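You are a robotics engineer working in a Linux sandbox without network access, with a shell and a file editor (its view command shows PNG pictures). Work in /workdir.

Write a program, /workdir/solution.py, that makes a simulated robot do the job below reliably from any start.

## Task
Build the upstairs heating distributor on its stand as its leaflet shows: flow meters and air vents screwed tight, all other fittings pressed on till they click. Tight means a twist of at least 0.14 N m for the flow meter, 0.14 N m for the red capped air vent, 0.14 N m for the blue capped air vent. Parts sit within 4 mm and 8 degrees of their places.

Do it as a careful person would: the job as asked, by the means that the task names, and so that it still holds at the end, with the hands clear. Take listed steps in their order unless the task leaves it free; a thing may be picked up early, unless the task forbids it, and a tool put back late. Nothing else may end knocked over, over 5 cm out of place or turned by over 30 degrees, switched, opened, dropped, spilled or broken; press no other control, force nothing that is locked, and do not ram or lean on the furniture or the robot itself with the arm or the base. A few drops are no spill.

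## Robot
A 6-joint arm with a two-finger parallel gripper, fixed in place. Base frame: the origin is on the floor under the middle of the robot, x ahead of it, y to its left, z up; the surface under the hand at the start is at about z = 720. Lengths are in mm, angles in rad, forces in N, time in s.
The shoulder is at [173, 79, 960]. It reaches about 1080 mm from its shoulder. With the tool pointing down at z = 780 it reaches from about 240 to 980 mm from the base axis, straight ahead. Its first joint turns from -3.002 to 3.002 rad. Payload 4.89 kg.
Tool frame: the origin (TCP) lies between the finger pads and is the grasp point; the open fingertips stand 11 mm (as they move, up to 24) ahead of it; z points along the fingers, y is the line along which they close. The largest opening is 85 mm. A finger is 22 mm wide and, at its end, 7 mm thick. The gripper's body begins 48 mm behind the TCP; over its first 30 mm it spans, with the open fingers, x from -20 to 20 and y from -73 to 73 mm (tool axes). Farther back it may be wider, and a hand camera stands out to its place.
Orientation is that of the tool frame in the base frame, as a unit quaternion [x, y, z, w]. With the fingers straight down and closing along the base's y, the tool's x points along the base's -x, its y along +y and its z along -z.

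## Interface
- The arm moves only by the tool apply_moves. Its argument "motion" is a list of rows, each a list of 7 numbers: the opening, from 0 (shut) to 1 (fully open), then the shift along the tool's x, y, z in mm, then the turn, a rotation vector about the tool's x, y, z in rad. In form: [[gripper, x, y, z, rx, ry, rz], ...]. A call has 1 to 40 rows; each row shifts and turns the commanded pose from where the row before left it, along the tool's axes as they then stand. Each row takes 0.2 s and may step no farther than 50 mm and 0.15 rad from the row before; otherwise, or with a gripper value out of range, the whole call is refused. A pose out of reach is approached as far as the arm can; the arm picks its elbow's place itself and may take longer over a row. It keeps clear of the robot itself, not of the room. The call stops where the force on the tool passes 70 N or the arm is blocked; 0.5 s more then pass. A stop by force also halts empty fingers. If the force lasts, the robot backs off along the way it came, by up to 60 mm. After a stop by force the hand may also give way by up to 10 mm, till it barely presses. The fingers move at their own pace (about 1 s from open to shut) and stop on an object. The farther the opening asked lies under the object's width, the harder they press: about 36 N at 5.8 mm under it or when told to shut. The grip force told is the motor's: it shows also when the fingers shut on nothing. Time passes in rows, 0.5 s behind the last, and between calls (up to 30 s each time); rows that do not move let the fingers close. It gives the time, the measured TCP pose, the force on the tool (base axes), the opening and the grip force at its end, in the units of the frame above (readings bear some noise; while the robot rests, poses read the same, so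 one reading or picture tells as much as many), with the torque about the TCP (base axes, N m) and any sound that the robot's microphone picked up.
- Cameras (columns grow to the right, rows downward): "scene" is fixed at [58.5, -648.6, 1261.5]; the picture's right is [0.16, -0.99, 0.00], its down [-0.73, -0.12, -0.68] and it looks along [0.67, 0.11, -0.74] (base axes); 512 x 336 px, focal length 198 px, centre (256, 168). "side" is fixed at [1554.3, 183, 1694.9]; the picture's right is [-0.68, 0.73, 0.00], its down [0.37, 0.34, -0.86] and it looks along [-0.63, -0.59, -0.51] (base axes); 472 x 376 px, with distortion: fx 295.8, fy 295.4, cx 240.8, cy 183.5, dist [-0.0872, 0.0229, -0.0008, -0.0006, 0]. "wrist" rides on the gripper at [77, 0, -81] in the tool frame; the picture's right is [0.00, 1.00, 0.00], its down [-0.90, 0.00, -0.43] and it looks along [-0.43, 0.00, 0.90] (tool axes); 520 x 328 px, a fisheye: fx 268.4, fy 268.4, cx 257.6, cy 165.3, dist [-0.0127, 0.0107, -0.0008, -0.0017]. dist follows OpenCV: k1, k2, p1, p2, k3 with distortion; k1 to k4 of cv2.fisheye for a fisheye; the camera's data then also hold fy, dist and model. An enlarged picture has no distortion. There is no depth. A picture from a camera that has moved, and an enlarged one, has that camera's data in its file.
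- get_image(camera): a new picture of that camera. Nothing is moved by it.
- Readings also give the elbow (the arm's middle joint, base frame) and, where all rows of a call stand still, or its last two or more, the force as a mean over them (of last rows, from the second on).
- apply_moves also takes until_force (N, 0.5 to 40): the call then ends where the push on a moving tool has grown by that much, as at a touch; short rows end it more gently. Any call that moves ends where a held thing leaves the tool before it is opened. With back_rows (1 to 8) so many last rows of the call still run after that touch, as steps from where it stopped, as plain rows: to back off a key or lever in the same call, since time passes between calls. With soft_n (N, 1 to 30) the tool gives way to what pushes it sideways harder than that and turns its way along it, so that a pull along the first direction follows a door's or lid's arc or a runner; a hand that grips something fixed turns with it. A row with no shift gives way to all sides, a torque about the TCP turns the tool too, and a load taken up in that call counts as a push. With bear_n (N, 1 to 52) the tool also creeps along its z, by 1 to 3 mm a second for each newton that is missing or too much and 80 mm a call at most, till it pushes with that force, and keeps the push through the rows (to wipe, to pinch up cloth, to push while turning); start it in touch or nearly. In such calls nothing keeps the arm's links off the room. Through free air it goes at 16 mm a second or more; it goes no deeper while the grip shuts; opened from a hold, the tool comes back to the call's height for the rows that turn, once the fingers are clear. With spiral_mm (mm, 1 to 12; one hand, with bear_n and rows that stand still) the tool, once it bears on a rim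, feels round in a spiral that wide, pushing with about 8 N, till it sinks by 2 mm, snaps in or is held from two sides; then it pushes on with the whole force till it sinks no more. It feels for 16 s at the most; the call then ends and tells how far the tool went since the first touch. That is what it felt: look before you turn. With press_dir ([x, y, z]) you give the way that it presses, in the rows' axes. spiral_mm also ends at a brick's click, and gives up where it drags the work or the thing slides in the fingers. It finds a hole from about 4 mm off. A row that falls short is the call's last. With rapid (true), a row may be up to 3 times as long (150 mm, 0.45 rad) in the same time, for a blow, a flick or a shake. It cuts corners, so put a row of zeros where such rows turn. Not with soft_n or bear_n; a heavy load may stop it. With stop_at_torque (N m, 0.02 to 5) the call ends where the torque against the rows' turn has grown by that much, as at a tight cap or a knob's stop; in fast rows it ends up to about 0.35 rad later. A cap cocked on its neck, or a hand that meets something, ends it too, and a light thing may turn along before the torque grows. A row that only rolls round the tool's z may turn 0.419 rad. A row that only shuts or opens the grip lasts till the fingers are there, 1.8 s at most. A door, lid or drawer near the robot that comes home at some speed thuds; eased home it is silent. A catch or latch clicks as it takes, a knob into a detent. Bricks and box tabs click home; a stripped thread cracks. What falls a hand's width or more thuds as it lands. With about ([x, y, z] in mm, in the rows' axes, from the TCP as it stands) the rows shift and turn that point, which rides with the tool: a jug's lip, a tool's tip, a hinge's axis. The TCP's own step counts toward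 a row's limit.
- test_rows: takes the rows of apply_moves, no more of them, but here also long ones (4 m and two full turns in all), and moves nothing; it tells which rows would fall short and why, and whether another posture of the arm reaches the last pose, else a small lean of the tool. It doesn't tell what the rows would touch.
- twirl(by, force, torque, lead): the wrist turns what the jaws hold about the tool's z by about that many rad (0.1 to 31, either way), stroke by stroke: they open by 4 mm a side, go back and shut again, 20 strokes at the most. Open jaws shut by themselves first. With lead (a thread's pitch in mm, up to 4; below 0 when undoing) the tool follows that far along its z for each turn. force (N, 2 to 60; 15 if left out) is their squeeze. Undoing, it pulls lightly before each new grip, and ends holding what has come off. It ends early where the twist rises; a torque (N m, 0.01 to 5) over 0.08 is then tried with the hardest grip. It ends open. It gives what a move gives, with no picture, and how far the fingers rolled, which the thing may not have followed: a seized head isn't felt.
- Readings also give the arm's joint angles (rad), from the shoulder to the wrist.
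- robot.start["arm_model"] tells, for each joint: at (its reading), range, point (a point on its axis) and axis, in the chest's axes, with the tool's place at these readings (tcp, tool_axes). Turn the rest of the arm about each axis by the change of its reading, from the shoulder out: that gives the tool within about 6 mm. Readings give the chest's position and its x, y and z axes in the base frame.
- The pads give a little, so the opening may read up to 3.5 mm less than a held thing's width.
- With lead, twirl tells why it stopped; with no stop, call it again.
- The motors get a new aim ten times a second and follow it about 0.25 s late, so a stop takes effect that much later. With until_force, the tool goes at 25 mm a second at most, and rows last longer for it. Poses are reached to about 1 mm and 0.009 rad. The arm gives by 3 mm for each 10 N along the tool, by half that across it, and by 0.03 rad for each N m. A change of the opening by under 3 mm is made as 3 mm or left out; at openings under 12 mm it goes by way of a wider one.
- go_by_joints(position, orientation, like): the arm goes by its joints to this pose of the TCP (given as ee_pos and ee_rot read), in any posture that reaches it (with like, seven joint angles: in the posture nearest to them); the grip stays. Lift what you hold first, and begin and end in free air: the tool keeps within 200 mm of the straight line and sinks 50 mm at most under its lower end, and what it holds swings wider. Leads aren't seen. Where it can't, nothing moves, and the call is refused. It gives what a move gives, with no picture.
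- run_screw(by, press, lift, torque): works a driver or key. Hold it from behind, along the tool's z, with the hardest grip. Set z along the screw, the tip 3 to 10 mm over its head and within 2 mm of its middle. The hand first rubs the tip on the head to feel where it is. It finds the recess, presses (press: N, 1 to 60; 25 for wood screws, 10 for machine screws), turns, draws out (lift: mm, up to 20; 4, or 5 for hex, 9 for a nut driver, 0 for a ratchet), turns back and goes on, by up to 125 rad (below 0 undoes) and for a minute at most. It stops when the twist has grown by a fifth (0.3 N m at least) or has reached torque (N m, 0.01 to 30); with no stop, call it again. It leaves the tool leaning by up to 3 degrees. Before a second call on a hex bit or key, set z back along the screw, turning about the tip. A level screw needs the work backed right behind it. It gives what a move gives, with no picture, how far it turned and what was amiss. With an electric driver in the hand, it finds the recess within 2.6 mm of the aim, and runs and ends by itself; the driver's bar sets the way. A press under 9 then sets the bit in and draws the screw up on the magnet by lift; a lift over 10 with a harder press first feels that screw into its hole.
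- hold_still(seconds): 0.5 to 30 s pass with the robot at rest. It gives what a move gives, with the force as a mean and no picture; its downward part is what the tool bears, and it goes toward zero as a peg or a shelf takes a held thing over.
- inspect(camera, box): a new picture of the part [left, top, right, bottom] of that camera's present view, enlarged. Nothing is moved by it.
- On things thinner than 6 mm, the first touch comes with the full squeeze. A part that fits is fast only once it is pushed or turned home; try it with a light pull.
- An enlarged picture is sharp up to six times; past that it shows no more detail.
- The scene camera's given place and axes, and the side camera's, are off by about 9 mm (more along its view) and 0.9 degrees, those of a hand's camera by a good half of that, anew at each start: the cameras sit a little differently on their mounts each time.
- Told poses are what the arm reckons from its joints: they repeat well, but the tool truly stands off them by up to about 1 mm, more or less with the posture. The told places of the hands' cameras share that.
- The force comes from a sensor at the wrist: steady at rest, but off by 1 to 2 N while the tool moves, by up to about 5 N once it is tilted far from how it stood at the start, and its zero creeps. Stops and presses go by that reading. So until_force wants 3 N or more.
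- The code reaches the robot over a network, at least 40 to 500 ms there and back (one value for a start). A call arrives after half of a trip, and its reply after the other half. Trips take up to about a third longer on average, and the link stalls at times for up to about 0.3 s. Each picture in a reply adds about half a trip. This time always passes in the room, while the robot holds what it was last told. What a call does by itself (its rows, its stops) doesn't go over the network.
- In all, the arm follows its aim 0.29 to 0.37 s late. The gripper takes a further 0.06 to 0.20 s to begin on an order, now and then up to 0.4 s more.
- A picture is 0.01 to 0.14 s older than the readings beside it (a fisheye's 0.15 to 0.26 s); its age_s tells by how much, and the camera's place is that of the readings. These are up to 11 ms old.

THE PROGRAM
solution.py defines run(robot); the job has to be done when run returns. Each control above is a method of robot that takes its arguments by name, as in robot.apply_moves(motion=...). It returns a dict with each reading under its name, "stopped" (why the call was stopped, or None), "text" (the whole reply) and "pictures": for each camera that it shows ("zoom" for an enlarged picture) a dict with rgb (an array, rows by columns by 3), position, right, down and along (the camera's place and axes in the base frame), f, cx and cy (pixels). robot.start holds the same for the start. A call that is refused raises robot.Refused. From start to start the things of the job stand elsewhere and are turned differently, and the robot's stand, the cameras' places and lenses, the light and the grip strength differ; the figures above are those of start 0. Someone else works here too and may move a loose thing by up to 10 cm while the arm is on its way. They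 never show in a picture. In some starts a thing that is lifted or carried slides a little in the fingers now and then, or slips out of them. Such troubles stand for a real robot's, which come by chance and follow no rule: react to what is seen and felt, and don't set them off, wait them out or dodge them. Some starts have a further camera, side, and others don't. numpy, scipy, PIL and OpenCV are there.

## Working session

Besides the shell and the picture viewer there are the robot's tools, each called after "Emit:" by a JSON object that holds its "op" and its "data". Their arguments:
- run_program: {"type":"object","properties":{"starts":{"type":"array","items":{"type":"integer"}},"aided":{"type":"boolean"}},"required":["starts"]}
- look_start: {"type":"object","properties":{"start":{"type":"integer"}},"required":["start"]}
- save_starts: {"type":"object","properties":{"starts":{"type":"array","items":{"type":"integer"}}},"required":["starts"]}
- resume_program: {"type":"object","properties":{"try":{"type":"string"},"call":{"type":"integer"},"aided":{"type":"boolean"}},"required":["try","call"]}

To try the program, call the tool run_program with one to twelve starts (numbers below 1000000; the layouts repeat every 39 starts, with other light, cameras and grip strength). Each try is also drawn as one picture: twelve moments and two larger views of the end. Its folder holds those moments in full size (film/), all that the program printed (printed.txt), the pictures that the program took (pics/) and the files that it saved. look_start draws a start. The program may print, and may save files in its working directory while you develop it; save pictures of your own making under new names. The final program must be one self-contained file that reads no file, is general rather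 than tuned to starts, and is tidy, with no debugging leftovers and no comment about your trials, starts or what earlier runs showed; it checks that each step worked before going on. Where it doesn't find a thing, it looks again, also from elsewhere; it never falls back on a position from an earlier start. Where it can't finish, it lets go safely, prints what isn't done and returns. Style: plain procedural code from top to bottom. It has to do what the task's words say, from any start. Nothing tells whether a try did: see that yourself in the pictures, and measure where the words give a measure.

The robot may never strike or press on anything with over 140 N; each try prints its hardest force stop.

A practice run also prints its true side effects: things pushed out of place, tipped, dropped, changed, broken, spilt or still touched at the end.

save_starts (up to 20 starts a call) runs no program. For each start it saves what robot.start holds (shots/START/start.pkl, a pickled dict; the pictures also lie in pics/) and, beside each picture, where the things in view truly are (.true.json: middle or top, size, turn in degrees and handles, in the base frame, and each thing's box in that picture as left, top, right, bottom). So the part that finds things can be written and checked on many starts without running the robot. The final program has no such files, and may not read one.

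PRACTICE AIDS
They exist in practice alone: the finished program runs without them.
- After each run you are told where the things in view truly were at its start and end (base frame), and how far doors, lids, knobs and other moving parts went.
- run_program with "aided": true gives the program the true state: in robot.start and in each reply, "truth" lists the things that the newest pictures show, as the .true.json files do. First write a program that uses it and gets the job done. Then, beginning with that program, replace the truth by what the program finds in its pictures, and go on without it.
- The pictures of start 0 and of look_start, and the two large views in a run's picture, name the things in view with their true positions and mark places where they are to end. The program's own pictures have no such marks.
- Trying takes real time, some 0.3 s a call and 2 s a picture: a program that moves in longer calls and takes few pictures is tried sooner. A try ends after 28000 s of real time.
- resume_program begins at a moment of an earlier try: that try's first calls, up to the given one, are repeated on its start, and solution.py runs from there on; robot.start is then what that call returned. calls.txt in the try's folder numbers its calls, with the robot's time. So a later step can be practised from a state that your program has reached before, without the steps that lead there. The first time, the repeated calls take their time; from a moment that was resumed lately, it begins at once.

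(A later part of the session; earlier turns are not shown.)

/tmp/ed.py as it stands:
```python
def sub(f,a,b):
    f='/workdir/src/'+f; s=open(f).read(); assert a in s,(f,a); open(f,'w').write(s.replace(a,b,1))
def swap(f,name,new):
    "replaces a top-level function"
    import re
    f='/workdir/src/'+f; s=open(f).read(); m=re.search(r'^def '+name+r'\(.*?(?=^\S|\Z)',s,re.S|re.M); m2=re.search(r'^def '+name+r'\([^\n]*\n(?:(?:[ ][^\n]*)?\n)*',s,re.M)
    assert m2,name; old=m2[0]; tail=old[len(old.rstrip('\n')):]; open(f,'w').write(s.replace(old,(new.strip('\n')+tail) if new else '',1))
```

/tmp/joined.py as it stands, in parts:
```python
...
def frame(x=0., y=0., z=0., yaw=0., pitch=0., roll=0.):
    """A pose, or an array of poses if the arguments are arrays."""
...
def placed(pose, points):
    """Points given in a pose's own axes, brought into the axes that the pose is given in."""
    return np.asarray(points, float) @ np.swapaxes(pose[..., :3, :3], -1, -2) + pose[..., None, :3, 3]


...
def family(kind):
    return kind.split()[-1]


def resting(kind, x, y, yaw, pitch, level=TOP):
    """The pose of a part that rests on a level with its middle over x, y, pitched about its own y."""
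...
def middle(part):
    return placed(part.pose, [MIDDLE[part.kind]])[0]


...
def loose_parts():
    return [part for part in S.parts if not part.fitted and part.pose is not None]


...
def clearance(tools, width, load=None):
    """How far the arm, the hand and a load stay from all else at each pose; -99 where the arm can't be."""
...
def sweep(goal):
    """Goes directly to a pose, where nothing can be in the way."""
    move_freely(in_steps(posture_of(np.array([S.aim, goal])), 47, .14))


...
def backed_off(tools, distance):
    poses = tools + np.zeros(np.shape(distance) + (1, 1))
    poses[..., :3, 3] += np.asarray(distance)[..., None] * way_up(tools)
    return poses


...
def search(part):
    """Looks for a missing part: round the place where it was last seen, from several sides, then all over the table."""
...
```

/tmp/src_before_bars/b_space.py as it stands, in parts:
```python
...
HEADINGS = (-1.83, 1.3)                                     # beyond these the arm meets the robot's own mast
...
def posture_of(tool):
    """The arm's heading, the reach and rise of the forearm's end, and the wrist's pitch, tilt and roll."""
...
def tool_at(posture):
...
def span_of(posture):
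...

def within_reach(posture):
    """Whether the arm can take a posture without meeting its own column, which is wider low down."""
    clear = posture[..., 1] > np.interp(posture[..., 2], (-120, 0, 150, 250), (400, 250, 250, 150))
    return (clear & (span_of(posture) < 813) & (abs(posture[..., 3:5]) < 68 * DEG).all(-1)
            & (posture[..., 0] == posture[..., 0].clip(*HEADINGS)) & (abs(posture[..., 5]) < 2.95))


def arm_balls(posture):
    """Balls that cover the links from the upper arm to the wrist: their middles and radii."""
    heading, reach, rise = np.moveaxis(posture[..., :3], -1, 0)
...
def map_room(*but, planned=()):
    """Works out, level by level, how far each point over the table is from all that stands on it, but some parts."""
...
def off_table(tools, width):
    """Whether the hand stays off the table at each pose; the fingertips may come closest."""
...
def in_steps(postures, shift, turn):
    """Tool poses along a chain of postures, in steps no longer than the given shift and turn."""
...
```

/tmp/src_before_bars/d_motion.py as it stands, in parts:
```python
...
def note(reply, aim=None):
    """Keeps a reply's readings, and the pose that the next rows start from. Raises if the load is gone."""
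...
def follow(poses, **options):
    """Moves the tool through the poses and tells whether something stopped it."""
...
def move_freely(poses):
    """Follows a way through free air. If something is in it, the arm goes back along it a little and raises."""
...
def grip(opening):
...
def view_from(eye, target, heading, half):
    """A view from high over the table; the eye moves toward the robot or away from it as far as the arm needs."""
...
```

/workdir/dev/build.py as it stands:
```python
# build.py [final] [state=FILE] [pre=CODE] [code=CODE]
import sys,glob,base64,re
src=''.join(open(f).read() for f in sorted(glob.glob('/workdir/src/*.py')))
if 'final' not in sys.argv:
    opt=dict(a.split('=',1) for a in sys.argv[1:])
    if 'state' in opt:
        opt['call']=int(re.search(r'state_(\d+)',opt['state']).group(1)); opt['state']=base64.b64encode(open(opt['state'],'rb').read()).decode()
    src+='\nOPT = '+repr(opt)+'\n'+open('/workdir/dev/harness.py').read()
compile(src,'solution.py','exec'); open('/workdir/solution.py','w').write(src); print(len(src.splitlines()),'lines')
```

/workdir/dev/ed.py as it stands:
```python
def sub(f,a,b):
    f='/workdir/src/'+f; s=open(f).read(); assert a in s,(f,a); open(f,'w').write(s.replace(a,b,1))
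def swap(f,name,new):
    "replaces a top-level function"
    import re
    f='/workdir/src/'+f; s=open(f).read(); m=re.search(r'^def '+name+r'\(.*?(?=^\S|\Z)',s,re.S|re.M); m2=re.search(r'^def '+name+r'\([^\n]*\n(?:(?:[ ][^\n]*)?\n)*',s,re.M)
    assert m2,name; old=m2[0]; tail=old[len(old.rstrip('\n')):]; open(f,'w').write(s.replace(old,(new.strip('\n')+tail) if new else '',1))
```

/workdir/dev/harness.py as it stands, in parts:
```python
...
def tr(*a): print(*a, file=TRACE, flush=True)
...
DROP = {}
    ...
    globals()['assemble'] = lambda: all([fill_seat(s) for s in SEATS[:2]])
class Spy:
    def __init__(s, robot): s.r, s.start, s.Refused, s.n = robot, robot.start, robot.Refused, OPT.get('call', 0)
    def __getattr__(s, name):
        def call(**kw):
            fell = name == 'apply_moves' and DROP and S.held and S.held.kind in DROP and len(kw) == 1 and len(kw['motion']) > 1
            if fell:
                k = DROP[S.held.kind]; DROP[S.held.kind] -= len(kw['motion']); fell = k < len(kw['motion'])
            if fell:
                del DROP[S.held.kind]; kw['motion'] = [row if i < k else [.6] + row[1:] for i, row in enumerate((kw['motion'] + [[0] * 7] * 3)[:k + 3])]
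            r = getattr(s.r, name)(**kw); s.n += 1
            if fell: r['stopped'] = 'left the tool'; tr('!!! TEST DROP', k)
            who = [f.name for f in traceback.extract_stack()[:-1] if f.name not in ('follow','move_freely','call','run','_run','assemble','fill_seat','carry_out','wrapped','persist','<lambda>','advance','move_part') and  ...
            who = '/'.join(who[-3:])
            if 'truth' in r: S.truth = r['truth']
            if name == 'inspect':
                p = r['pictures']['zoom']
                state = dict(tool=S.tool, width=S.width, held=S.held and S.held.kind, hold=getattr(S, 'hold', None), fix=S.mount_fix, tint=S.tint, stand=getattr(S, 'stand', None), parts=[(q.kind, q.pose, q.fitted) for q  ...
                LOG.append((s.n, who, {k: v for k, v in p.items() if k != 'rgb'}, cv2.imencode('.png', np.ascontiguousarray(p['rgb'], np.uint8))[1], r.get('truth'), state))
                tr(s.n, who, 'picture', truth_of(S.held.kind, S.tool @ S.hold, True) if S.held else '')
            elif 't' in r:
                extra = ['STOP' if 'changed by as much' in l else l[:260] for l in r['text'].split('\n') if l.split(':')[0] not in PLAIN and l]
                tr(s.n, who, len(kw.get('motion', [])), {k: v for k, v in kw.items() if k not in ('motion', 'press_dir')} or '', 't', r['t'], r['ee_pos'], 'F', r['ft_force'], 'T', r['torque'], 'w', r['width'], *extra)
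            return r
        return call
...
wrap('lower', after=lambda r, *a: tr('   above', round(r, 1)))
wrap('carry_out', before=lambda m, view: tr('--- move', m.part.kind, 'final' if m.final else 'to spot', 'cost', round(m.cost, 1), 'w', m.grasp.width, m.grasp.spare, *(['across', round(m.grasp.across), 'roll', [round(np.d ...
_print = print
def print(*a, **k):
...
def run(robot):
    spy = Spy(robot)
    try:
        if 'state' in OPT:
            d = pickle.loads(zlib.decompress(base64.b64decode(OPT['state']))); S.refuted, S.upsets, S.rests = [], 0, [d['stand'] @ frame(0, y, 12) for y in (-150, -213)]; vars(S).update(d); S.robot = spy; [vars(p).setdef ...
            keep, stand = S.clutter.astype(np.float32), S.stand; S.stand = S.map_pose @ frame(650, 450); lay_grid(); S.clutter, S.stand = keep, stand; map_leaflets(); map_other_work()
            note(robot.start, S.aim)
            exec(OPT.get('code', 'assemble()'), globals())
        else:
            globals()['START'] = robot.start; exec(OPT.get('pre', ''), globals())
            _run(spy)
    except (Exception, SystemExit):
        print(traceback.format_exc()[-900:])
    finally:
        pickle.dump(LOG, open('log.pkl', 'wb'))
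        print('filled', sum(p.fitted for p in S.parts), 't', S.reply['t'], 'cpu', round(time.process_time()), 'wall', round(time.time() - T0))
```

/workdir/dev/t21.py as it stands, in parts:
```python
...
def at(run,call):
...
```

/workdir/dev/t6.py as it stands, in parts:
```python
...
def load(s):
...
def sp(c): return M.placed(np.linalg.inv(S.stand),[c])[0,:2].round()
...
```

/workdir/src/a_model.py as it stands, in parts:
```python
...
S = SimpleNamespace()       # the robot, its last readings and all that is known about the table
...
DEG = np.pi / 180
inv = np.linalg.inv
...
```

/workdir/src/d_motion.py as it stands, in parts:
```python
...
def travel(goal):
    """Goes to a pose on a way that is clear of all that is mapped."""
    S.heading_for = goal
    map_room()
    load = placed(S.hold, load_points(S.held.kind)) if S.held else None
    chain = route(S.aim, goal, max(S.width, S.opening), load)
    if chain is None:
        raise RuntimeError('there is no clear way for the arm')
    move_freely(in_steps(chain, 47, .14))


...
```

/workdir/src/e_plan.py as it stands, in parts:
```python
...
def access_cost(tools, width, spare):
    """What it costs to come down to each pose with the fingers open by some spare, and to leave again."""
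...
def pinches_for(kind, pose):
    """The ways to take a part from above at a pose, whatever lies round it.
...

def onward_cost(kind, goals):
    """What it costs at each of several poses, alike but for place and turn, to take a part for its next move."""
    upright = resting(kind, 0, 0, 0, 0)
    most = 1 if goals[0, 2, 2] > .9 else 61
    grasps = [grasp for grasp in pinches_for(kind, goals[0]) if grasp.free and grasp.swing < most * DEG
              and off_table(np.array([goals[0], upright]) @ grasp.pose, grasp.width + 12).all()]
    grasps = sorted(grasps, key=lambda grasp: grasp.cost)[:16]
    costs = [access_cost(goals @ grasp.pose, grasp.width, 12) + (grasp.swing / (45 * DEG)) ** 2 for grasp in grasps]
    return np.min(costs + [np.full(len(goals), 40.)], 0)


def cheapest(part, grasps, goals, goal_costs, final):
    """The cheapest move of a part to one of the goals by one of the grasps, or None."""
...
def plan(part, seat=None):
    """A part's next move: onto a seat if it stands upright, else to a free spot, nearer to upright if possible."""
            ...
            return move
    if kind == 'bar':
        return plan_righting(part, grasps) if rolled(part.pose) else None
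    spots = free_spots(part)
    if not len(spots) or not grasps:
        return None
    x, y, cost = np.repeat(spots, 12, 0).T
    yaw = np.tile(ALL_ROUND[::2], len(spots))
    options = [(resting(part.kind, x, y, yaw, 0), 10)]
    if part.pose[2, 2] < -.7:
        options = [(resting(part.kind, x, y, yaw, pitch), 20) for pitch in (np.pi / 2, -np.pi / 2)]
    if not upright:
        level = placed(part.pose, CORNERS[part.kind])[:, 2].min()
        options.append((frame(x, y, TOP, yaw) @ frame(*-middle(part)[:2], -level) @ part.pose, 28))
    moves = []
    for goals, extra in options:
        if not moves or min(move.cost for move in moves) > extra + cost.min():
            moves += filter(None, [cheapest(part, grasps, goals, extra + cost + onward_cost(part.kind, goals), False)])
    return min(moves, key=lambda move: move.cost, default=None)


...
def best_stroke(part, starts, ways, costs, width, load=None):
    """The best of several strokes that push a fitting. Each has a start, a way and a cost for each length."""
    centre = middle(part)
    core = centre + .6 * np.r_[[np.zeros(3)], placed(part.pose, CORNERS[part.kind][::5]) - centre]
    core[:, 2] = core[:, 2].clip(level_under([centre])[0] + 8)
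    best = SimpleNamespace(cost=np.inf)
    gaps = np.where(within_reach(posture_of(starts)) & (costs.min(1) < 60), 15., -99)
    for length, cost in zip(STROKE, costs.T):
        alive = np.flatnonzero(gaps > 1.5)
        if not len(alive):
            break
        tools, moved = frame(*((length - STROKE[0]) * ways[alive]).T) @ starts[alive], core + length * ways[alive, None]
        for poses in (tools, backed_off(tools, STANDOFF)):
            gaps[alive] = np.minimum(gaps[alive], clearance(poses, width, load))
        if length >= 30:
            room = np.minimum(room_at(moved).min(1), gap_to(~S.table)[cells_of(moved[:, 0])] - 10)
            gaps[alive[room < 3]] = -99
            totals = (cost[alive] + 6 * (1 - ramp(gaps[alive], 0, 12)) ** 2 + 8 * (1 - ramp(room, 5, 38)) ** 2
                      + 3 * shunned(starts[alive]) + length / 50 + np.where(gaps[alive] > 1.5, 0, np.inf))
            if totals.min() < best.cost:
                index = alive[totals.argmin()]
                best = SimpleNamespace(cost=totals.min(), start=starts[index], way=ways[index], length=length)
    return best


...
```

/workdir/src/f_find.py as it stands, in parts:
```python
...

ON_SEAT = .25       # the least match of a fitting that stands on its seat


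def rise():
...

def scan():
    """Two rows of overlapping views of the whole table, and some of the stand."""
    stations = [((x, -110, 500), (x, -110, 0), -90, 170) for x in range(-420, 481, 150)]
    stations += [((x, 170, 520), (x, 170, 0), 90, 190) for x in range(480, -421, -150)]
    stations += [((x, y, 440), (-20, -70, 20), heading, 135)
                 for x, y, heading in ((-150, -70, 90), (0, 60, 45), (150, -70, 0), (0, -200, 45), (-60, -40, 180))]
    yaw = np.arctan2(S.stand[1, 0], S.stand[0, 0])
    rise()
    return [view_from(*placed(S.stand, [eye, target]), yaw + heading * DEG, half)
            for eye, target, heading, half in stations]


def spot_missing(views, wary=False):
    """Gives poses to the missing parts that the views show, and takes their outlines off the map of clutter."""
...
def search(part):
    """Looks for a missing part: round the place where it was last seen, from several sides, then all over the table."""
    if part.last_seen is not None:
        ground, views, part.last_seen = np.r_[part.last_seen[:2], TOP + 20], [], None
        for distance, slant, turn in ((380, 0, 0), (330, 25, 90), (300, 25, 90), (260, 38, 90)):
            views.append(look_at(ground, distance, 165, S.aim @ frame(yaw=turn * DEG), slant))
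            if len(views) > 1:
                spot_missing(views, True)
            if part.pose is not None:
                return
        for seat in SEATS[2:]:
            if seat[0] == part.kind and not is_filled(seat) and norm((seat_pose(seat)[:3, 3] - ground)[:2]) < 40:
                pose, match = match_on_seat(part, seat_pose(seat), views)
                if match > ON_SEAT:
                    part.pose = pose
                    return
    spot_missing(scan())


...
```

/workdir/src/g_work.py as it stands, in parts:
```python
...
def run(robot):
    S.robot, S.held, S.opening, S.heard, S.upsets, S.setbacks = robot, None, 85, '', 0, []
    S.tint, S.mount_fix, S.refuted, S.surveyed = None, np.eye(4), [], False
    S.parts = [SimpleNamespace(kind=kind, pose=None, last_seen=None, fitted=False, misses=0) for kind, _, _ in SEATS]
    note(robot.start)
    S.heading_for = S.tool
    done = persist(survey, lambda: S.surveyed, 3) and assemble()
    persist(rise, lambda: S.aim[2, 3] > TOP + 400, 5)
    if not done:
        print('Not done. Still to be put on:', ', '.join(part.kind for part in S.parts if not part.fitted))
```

```bash
cd /workdir && cat src/a_model.py src/b_space.py src/d_motion.py > solution.py && cat >> solution.py <<'EOF'

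import re
def run(robot):
    S.robot, S.held, S.heard, S.opening = robot, None, '', 36
    note(robot.start)
    rot = Rotation.from_quat(robot.start['ee_rot'])
    for g in (.4, 1):
        print(g, robot.test_rows(motion=[[g,*rot.inv().apply([0,0,20]),0,0,0]]*12)['text'][:200])
    P = posture_of(S.aim); print(P)
    follow(in_steps(np.array([P, P*(1,1,1,1,.6,1)+(0,20,30,0,0,0), (.3, 550, 200, 0, 0, 0)]), 47, .14)); print(S.reply['text'])
    grip(85)
    for rise, reach in ((200, 550), (-100, 500), (0, 780)):
      for pitch in (-60,-40,-20,0,20,40,60):
        out = []
        for roll in np.arange(-165, 166, 30):
            res = []
            for sign in (-1,):
                ps = [(.3, reach, rise, pitch*DEG, 0, 0), (.3, reach, rise, pitch*DEG, 0, roll*DEG)] + [(.3, reach, rise, pitch*DEG, sign*t*DEG, roll*DEG) for t in range(20, 73, 4)]
                poses = tool_at(np.array(ps)); steps = inv(np.concatenate([[S.aim], poses[:-1]])) @ poses
                rows = np.c_[np.ones(len(ps)), steps[:, :3, 3], Rotation.from_matrix(steps[:, :3, :3]).as_rotvec()]
                try: t = robot.test_rows(motion=rows.tolist())['text']
                except robot.Refused as e: t = 'row 1 ' + str(e)
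                m = re.search(r'rows? (\d+)', t)
                res.append('--' if not m else str(20 + 4*(int(m[1])-3)) + ('' if 'body' in t else '?'))
            out.append('/'.join(res))
        print(rise, reach, pitch, *out)
EOF
```

```text
(no output)
```

Emit:
{"op": "resume_program", "data": {"try": "runs/040_start395", "call": 301}}

```text
start 395: the program ran to its end; ended at 1083 s after 256 calls; force stops 0; side effects: none; picture: runs/042_start395/film.png
truly, at the start (base frame, mm): flow bar middle [747.0, -370.0, 750.0], turned 45.0 degrees; return bar middle [792.0, -415.0, 750.0], turned 45.0 degrees; saddle clip middle [634.0, -621.0, 731.0], turned 113.0 degrees; saddle clip middle [228.0, -330.0, 731.0], turned -141.0 degrees; saddle clip middle [450.0, -303.0, 731.0], turned -46.0 degrees; saddle clip middle [496.0, -481.0, 731.0], turned -135.0 degrees; flow meter middle [868.0, -27.0, 733.0], turned 59.0 degrees; flow meter middle [1027.0, -77.0, 733.0], turned -43.0 degrees; flow meter middle [823.0, -97.0, 733.0], turned -137.0 degrees; flow meter middle [990.0, 17.0, 733.0], turned 126.0 degrees; red capped air vent middle [947.0, 114.0, 735.0], turned 150.0 degrees; blue capped air vent middle [529.0, -689.0, 735.0], turned 88.0 degrees; valve actuator middle [566.0, -192.0, 740.0], turned -147.0 degrees; valve actuator middle [935.0, -133.0, 740.0], turned 170.0 degrees; valve actuator middle [823.0, 125.0, 740.0], turned 84.0 degrees; valve actuator middle [663.0, 14.0, 740.0], turned 166.0 degrees
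truly, at the end (base frame, mm): flow bar middle [609.0, -232.0, 800.0], turned 45.0 degrees; return bar middle [672.0, -296.0, 767.0], turned 45.0 degrees; saddle clip middle [778.0, -191.0, 777.0], turned -135.0 degrees; saddle clip middle [552.0, -290.0, 810.0], turned -135.0 degrees; saddle clip middle [615.0, -353.0, 777.0], turned 45.0 degrees; saddle clip middle [714.0, -127.0, 810.0], turned -135.0 degrees; flow meter middle [708.0, 113.0, 749.0], turned 120.0 degrees; flow meter middle [615.0, -226.0, 846.0], turned -146.0 degrees; flow meter middle [823.0, -97.0, 733.0], turned -137.0 degrees; flow meter middle [580.0, -261.0, 846.0], turned -128.0 degrees; red capped air vent middle [744.0, -98.0, 842.0], turned -113.0 degrees; blue capped air vent middle [808.0, -162.0, 809.0], turned -99.0 degrees; valve actuator middle [767.0, 21.0, 740.0], turned -171.0 degrees; valve actuator middle [935.0, -133.0, 740.0], turned 170.0 degrees; valve actuator middle [823.0, 125.0, 740.0], turned 84.0 degrees; valve actuator middle [663.0, 14.0, 740.0], turned 166.0 degrees
0.4 every row is in reach
1 every row is in reach
[ 3.05156888e-01  5.09455029e+02 -6.42030059e+01 -3.56952629e-01
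 -1.00978186e+00 -1.98684980e+00]
t: 1059.5
ee_pos: [642.1, 320.7, 919.3]
ee_rot: [-0.147, 0.989, 0.001, 0.0]
ft_force: [-1.5, 0.0, -1.4]
torque: [-0.01, -0.2, -0.02]
width: 35.5
finger_force: 0.1
joint angles: [0.3, 0.489, 0.0, 1.543, 2.032, 1.569, 0.005]
elbow: [248.1, 65.8, 1334.9]
joints allow a turn about the tool's z of: [2.967, -2.967]
chest position: [-0.2, -0.1, 959.9]
chest axes: [[1.0, 0.0, 0.0], [0.0, 1.0, 0.0], [0.0, 0.0, 1.0]]
200 550 -60 -- 60 60 72 -- -- -- 60 60 72 -- --
200 550 -40 -- 60 60 68 -- -- -- 60 60 68 -- --
200 550 -20 -- 60 60 68 -- -- -- 60 60 68 -- --
200 550 0 -- 60 60 72 -- -- -- 60 60 72 -- --
200 550 20 -- 60 60 72 -- -- -- 60 60 72 -- --
200 550 40 -- 60 64 72 -- -- -- 60 64 72 -- --
200 550 60 -- 64 64 -- -- -- -- 64 64 -- -- --
-100 500 -60 72 64 64 72 -- -- 72 64 64 72 -- --
-100 500 -40 -- 64 60 72 -- -- -- 60 60 72 -- --
-100 500 -20 -- 60 60 72 -- -- -- 60 60 72 -- --
-100 500 0 -- 60 60 68 -- -- -- 60 60 68 -- --
-100 500 20 -- 60 60 68 -- -- -- 60 60 68 -- --
-100 500 40 -- 60 60 72 -- -- -- 60 60 72 -- --
-100 500 60 -- 60 60 72 -- -- -- 60 60 72 -- --
0 780 -60 -- 60 60 68 -- -- -- 60 60 68 -- --
0 780 -40 -- 60 60 68 -- -- -- 60 60 68 -- --
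0 780 -20 -- 60 60 68 -- -- -- 60 60 68 -- --
0 780 0 -- 60 60 72 -- -- -- 60 60 72 -- --
0 780 20 -- 60 60 72 -- -- -- 60 60 72 -- --
0 780 40 -- 60 64 72 -- -- -- 64 64 72 -- --
0 780 60 -- 64 64 72 -- -- -- 64 64 72 -- --
```

```bash
cd /workdir && cat > dev/t44.py <<'EOF'
# drop statistics
import sys,glob,re,pickle,numpy as np,collections
rows=[]
for d in sorted(glob.glob('runs/0*_start*')):
    if not re.search(sys.argv[1],d): continue
    try: L=open(d+'/trace.txt').read().split('\n'); log=pickle.load(open(d+'/log.pkl','rb'))
    except Exception: continue
    st=[l[5]['stand'] for l in log if l[5].get('stand') is not None]
    if not st: continue
    st=st[-1]
    for i,l in enumerate(L):
        m=re.match(r'!!! Setback: the (.*) left the fingers',l)
        if not m: continue
        j=i-1
        while not re.match(r'\d+ ',L[j]): j-=1
        p=np.array(eval(re.search(r' t [\d.]+ (\[[^]]*\])',L[j])[1])); row=re.search(r'stopped in row (\d+)',L[j]); n=L[j].split()[2]
        q=np.linalg.inv(st)@[*p,1]
        f=next((x for x in L[i:] if x.startswith('!!! search '+m[1])),'')
        w=re.search(r'array\(\[([^]]*)\]',f); w=np.array(eval('['+w[1]+']')) if w else None
        rows.append((m[1].split()[-1],d[5:],L[j].split()[1].split('/')[-1],row and int(row[1]),n,round(q[2]),None if w is None else round(np.linalg.norm(w[:2]-q[:2])),None if w is None else w[2]))
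for k in sorted({r[0] for r in rows}):
    R=[r for r in rows if r[0]==k]; print(k,len(R),'dist',sorted(r[6] for r in R if r[6] is not None),'lost',[r[1] for r in R if r[6] is None]); print('    z',collections.Counter(round(r[7]) for r in R if r[7] is not None)); print('    row',[(r[3] if r[2]=='travel' else r[2][0],r[5]) for r in R])
EOF
python dev/t44.py '0(2[5-9]|3[0-6]|40)_'
```

```text
actuator 22 dist [3, 5, 9, 25, 27, 30, 39, 40, 41, 47, 54, 55, 66, 83, 87, 93, 101, 139, 139, 145, 198] lost ['040_start427']
    z Counter({20: 17, 26: 4})
    row [(6, 192), ('b', 87), (19, 100), (9, 91), (6, 282), (4, 278), ('b', 100), (1, 91), (11, 71), ('b', 90), (13, 126), ('b', 91), (4, 200), (5, 100), (1, 91), ('b', 91), ('b', 88), ('b', 100), ('b', 88), ('b', 86), (6, 282), (7, 105)]
bar 13 dist [1, 7, 17, 17, 24, 24, 27, 27, 27, 27, 154] lost ['031_start83', '034_start83']
    z Counter({24: 5, 25: 2, 34: 1, 26: 1, 19: 1, 35: 1})
    row [(6, 107), ('b', 100), ('b', 74), ('b', 69), ('b', 81), ('b', 76), ('b', 79), ('b', 75), ('b', 84), ('b', 57), ('b', 80), (4, 138), ('b', 99)]
clip 2 dist [1, 105] lost []
    z Counter({10: 1, 12: 1})
    row [(9, 168), ('b', 84)]
handle 3 dist [2, 7, 52] lost []
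    z Counter({10: 2, 12: 1})
    row [('b', 89), (4, 184), ('b', 87)]
meter 21 dist [2, 9, 9, 10, 12, 20, 29, 31, 32, 33, 37, 46, 56, 64, 65, 68, 79, 83, 107, 109, 121] lost []
    z Counter({13: 14, 29: 7})
    row [(6, 230), ('l', 35), (4, 171), ('l', 50), (8, 200), (18, 60), ('b', 104), (30, 230), ('b', 103), (4, 180), (4, 200), (26, 198), ('b', 93), (20, 66), ('b', 91), (7, 64), ('b', 104), ('b', 105), ('b', 104), ('b', 88), (6, 231)]
vent 15 dist [9, 9, 15, 15, 15, 16, 17, 20, 29, 31, 32, 53, 54, 93, 209] lost []
    z Counter({15: 13, 25: 2})
    row [(7, 60), ('l', 64), ('b', 89), ('b', 88), (6, 122), ('b', 91), (22, 67), ('b', 92), (7, 163), ('b', 92), (5, 179), ('b', 91), (10, 111), ('b', 87), ('b', 91)]
```

```bash
cd /workdir && cat > /tmp/e.py <<'EOF'
import sys; sys.path.insert(0,'/workdir/dev')
from ed import *
swap('b_space.py','within_reach','''
def within_reach(posture):
    """Whether the arm can take a posture, clear of its own column (wider low down) and with the hand off the forearm."""
    heading, reach, rise, pitch, tilt, roll = np.moveaxis(posture, -1, 0)
    clear = reach > np.interp(rise, (-120, 0, 150, 250), (400, 250, 250, 150))
    clear &= tilt / DEG > -55 - 13 * np.sin(roll - 65 * DEG) ** 2
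    return (clear & (span_of(posture) < 813) & (np.maximum(abs(pitch), tilt) < 68 * DEG)
            & (heading == heading.clip(*HEADINGS)) & (abs(roll) < 2.95))
''')
swap('e_plan.py','onward_cost','''
def next_pitches(kind, pose):
    """The pitch at which a fitting is let go to bring it nearer to upright, and the pitch at which it then settles.

    Where it lies too flat for the hand to make a whole quarter turn, it tips over the rest of the way.
    """
    settled = np.pi / 2 if pose[2, 2] < -.7 else 0
    return settled + (18 * DEG if settled or (kind == 'clip' and pose[2, 2] < .9) else 0), settled


def onward_cost(kind, goals):
    """What it costs at each of several poses, alike but for place and turn, to take a part for its next move."""
    after, most = resting(kind, 0, 0, 0, next_pitches(kind, goals[0])[0]), 1 if goals[0, 2, 2] > .9 else 61
    costs = [np.full(len(goals), 40.)]
    for grasp in sorted(pinches_for(kind, goals[0]), key=lambda grasp: grasp.cost):
        ends = np.array([goals[0], after]) @ grasp.pose
        lean = np.arccos(-ends[1, 2, 2].clip(-1, 1))
        if len(costs) <= 16 and grasp.free and lean < most * DEG and off_table(ends, grasp.width + 12).all():
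            costs.append(access_cost(goals @ grasp.pose, grasp.width, 12) + (lean / (45 * DEG)) ** 2)
    return np.min(costs, 0)
''')
sub('e_plan.py','''    options = [(resting(part.kind, x, y, yaw, 0), 10)]
    if part.pose[2, 2] < -.7:
        options = [(resting(part.kind, x, y, yaw, pitch), 20) for pitch in (np.pi / 2, -np.pi / 2)]
    if not upright:
        level = placed(part.pose, CORNERS[part.kind])[:, 2].min()
        options.append((frame(x, y, TOP, yaw) @ frame(*-middle(part)[:2], -level) @ part.pose, 28))
    moves = []
    for goals, extra in options:
        if not moves or min(move.cost for move in moves) > extra + cost.min():
            moves += filter(None, [cheapest(part, grasps, goals, extra + cost + onward_cost(part.kind, goals), False)])
''','''    pitches = next_pitches(part.kind, part.pose)
    options = [(*[resting(part.kind, x, y, yaw, side * pitch) for pitch in pitches], 20 if pitches[1] else 10)
               for side in ((1, -1) if pitches[1] else (1,))]
    if not upright:
        level = placed(part.pose, CORNERS[part.kind])[:, 2].min()
        shifted = frame(x, y, TOP, yaw) @ frame(*-middle(part)[:2], -level) @ part.pose
        options.append((shifted, shifted, 38 if pitches[1] else 28))
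    moves = []
    for goals, settled, extra in options:
        if not moves or min(move.cost for move in moves) > extra + cost.min():
            costs = extra + cost + onward_cost(part.kind, settled)
            moves += filter(None, [cheapest(part, grasps, goals, costs, False)])
''')
sub('d_motion.py','''    """Goes to a pose on a way that is clear of all that is mapped."""''','''    """Goes to a pose on a way that is clear of all that is mapped; gently if it carries something."""''')
sub('d_motion.py','move_freely(in_steps(chain, 47, .14))','move_freely(in_steps(chain, 24 if S.held else 47, .14))')
sub('f_find.py','''def scan():
    """Two rows of overlapping views of the whole table, and some of the stand."""''','''def scan(aside=0):
    """Two rows of overlapping views of the whole table, and some of the stand; from a little to one side if asked."""''')
sub('f_find.py','''[view_from(*placed(S.stand, [eye, target]), yaw + heading * DEG, half)''','''[view_from(*placed(S.stand, [np.add(eye, (aside, -aside, 0)), target]), yaw + heading * DEG, half)''')
sub('f_find.py','''    spot_missing(scan())
''','''    if part.scans < len(SCANS):
        spot_missing(scan(SCANS[part.scans]))
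        part.scans = part.scans + 1 if part.pose is None else 0
''')
sub('f_find.py','''ON_SEAT = .25       # the least match of a fitting that stands on its seat
''','''ON_SEAT = .25                           # the least match of a fitting that stands on its seat
SCANS = (0, 70, -70, 0, 130, -130)      # how far to one side the table is scanned for a part, one time after another
''')
sub('g_work.py','''    S.parts = [SimpleNamespace(kind=kind, pose=None, last_seen=None, fitted=False, misses=0) for kind, _, _ in SEATS]
''','''    S.parts = [SimpleNamespace(kind=kind, pose=None, last_seen=None, fitted=False, misses=0, scans=0)
               for kind, _, _ in SEATS]
''')
sub('../dev/harness.py',"[vars(p).setdefault('misses', 0) for p in S.parts]","[vars(p).setdefault(k, 0) for p in S.parts for k in ('misses', 'scans')]")
EOF
python /tmp/e.py; cat > dev/t42.py <<'EOF'
import sys; sys.path.insert(0,'dev')
from t21 import *
at('runs/040_start418',309)
p=[p for p in M.loose_parts() if p.kind=='clip'][0]
M.map_room(p)
for kind in ('clip','red vent','meter','actuator','red handle','red dial'):
  for pitch in M.PITCHES[M.family(kind)]:
    if pitch==0: continue
    pose=M.resting(kind,0,0,0,pitch); up=M.resting(kind,0,0,0,M.next_pitches(kind,pose)[0])
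    gs=[g for g in M.pinches_for(kind,pose) if M.off_table((pose@g.pose)[None],g.width+16)[0] and M.off_table((up@g.held)[None],g.width+9)[0] and (up@g.held)[2,2]<-np.cos(65*M.DEG)]
    print(kind,round(pitch/M.DEG),sorted({(g.width,round(g.swing/M.DEG),float(round(g.cost,1))) for g in gs},key=lambda x:x[2])[:10],len(gs))
t=time.time(); m=M.plan(p); print(m.cost,m.grasp.swing/M.DEG,sp(m.goal[:3,3]),m.goal[2,2],time.time()-t)
EOF
python dev/t42.py; cat dev/t12.py dev/t13.py | head -60
```

```text
clip 90 [(55, 75, 1.0), (55, 60, 1.0), (55, 68, 1.0), (55, 45, 2.0), (55, 52, 2.0), (55, 68, 2.0), (55, 60, 2.0), (55, 75, 2.0), (55, 38, 2.0)] 12
clip 180 [(55, 150, 1.0), (55, 135, 2.0), (55, 142, 2.0), (55, 158, 2.0), (55, 150, 2.0), (55, 165, 2.0)] 8
red vent 90 [(30, 45, 1.5), (30, 52, 1.5), (30, 38, 1.5), (30, 60, 1.5), (30, 30, 2.5), (30, 52, 2.5), (30, 38, 2.5), (30, 60, 2.5), (30, 45, 2.5), (30, 60, 4.2)] 12
meter 90 [(26, 45, -1.0), (26, 52, -1.0), (26, 60, -1.0), (26, 45, 0.0), (26, 30, 0.0), (26, 52, 0.0), (26, 38, 0.0), (26, 60, 0.0)] 8
meter 102 [(26, 45, -1.0), (26, 60, -1.0), (26, 60, 0.0), (26, 45, 0.0)] 4
actuator 90 [(40, 38, 0.0), (40, 60, 0.0), (40, 30, 0.0), (40, 52, 0.0), (40, 45, 0.0), (40, 30, 1.2), (40, 52, 1.2), (40, 45, 1.2), (40, 38, 1.2), (40, 60, 1.2)] 31
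actuator 180 [(40, 135, 0.0), (40, 128, 0.0), (40, 150, 0.0), (40, 172, 0.0), (40, 165, 0.0), (40, 158, 0.0), (40, 142, 0.0), (40, 120, 0.0), (40, 120, 1.2), (40, 142, 1.2)] 124
red handle 90 [(54, 38, 1.2), (54, 52, 1.2), (54, 60, 1.2), (54, 38, 2.2), (54, 45, 2.2), (54, 52, 2.2), (54, 60, 2.2)] 7
red handle 180 [(54, 142, 1.2), (54, 150, 1.2), (54, 135, 1.2), (54, 158, 2.2), (54, 142, 2.2), (54, 165, 2.2), (54, 128, 2.2), (54, 150, 2.2), (54, 135, 2.2)] 12
red dial 90 [(37.5, 45, 0.0), (37.5, 30, 0.0), (37.5, 52, 0.0), (37.5, 38, 0.0), (37.5, 60, 0.0), (37.5, 45, 1.5), (37.5, 38, 1.5), (37.5, 30, 1.5), (37.5, 52, 1.5), (37.5, 60, 1.5)] 21
red dial 180 [(37.5, 165, 1.5), (37.5, 150, 1.5), (37.5, 158, 1.5)] 12
red dial 64 [(37.5, 15, 0.0), (37.5, 30, 0.0), (37.5, 52, 0.0), (37.5, 45, 0.0), (37.5, 38, 0.0), (37.5, 60, 0.0), (37.5, 7, 0.0), (37.5, 22, 0.0), (37.5, 30, 1.4), (37.5, 52, 1.4)] 74
14.211100955160624 59.99999999999999 [-187. -159.] 0.9510565162951535 0.16391873359680176
# picture of a layout's map with the reach of lying meters
import sys; sys.path.insert(0,'dev')
from t6 import *
def seat_bars():
    for p,seat in zip(S.parts[:2],M.SEATS):
        q=M.placed(np.linalg.inv(p.pose),S.grid); S.clutter[(abs(q[...,1])<32)&(q[...,0]>-260)&(q[...,0]<195)&(abs(abs(q[...,0])-102)>14)&(S.clutter<70)]=0
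        k=(abs(q[...,:2]-(-35,0))<(220,45)).all(-1)&(S.clutter<75); S.clutter[k]=S.clutter[k].clip(0,20)
        p.pose=M.seat_pose(seat); p.fitted=True
def mapim(k=2):
    M.map_room(); im=heat(S.heights); im[~S.table[::-1]&(S.heights[::-1]==0)]=(60,60,60)
    return cv2.resize(im,None,fx=k,fy=k,interpolation=cv2.INTER_NEAREST)
def px(p,k=2):
    c=M.on_map(np.asarray(p,float)); return int(c[0]*k),int((S.grid.shape[0]-c[1])*k)
if __name__=='__main__':
    ims=[]
    for s in sys.argv[1:]:
        load(s); seat_bars(); im=mapim(); parts=S.parts; S.parts=parts[:2]; M.map_room()
        for x in range(-100,450,50):
            for y in range(-280,-120,35):
                c=M.placed(S.stand,[(x,y,0)])[0]
                if M.distance_out(c)<900 or M.distance_out(c)>1040: continue
                for a in np.arange(6)*np.pi/6:
                    p=types.SimpleNamespace(kind='meter',pose=M.resting('meter',c[0],c[1],a,np.pi/2)); g=M.grasps_of(p)
                    d=np.array([np.cos(a),np.sin(a),0])*14; cost=g[0].cost if g else 99
                    cv2.line(im,px(c-d),px(c+d),(0,255,0) if cost<12 else (0,255,255) if cost<40 else (0,0,255),1)
        for r in (900,950,1000): cv2.circle(im,px(M.SHOULDER),int(r/2.5*2),(255,255,255),1)
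        ims.append(im[140:680,120:1000])
    montage(ims,2,'view/a.png')
# where the arm was when it leant on something: t13.py run call ...
import sys; sys.path.insert(0,'dev')
from t12 import *
import glob,re
def state_before(run,call):
    fs=sorted(glob.glob(run+'/state_*.bin') or glob.glob('runs/033_start83/state_*.bin')); return ([f for f in fs if int(f[-8:-4])<=call] or fs[:1])[-1]
if __name__=='__main__':
  ims=[]
  for a in sys.argv[1:]:
    r,call=a.split(':'); run='runs/'+r.replace('s','_start'); call=int(call); load(state_before(run,call))
    log=[l for l in pickle.load(open(run+'/log.pkl','rb')) if l[0]<call][-1]; tool=log[5]['tool'].copy()
    line=[l for l in open(run+'/trace.txt') if l.startswith(f'{call} ')][0]; tool[:3,3]=eval(re.search(r' t [\d.]+ (\[.*?\])',line)[1])
    im=mapim(); post=M.posture_of(tool); c,rad=M.arm_balls(post); g=M.room_at(c)-rad; k=np.argsort(g)[:3]
    print(a,'posture',post.round(2),'span %.0f'%M.span_of(post),'gaps',[(int(i),round(g[i],1),M.placed(np.linalg.inv(S.stand),[c[i]])[0].round().tolist()) for i in k],'top',S.heights.max())
    for p,q in zip(c,rad): cv2.circle(im,px(p),int(q/2.5*2),(255,255,255),1)
    ims.append(im[:420,200:900])
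  montage(ims,2,'view/a.png')
```

```bash
cd /workdir && cat > /tmp/e.py <<'EOF'
import sys; sys.path.insert(0,'/workdir/dev')
from ed import *
sub('../dev/harness.py','class Spy:','''def fumbling(start, steps=(0, 1, 4)):
    rng = np.random.default_rng(int(abs(start['ee_pos'][0]) * 10) + int(OPT.get('seed', 0)))
    STEPS[:] = [STEPS[i] for i in steps]; used = {s[0] for step in STEPS for s in step}
    far, hemmed, plain = lies_far, hemmed_in, bring
    def fumble(goal):
        part = S.held
        if family(part.kind) != 'bar' and not getattr(part, 'fumbled', 0) and goal[2, 3] > TOP + 30:
            part.fumbled = 1; map_room()
            for _ in range(40):
                pose = backed_off(S.aim, rng.uniform(10, 70)) @ frame(pitch=rng.choice([-1, 1]) * rng.uniform(.5, 1.1))
                if clearance(in_steps(posture_of(np.array([S.aim, pose])), 12, .07), 85).min() > 8:
                    sweep(pose); tr('!!! TEST DROP'); grip(85)
        return plain(goal)
    globals().update(lies_far=lambda p: p.kind in used and far(p), hemmed_in=lambda p: p.kind in used and hemmed(p), bring=fumble)
class Spy:''')
sub('../dev/harness.py',"'swing', round(m.grasp.swing / DEG),","'swing', round(m.grasp.swing / DEG), 'pitch', round(np.degrees(np.arccos(m.part.pose[2, 2].clip(-1, 1)))),")
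EOF
python /tmp/e.py; python dev/build.py 'pre=fumbling(START)' seed=1
```

```text
1984 lines
```

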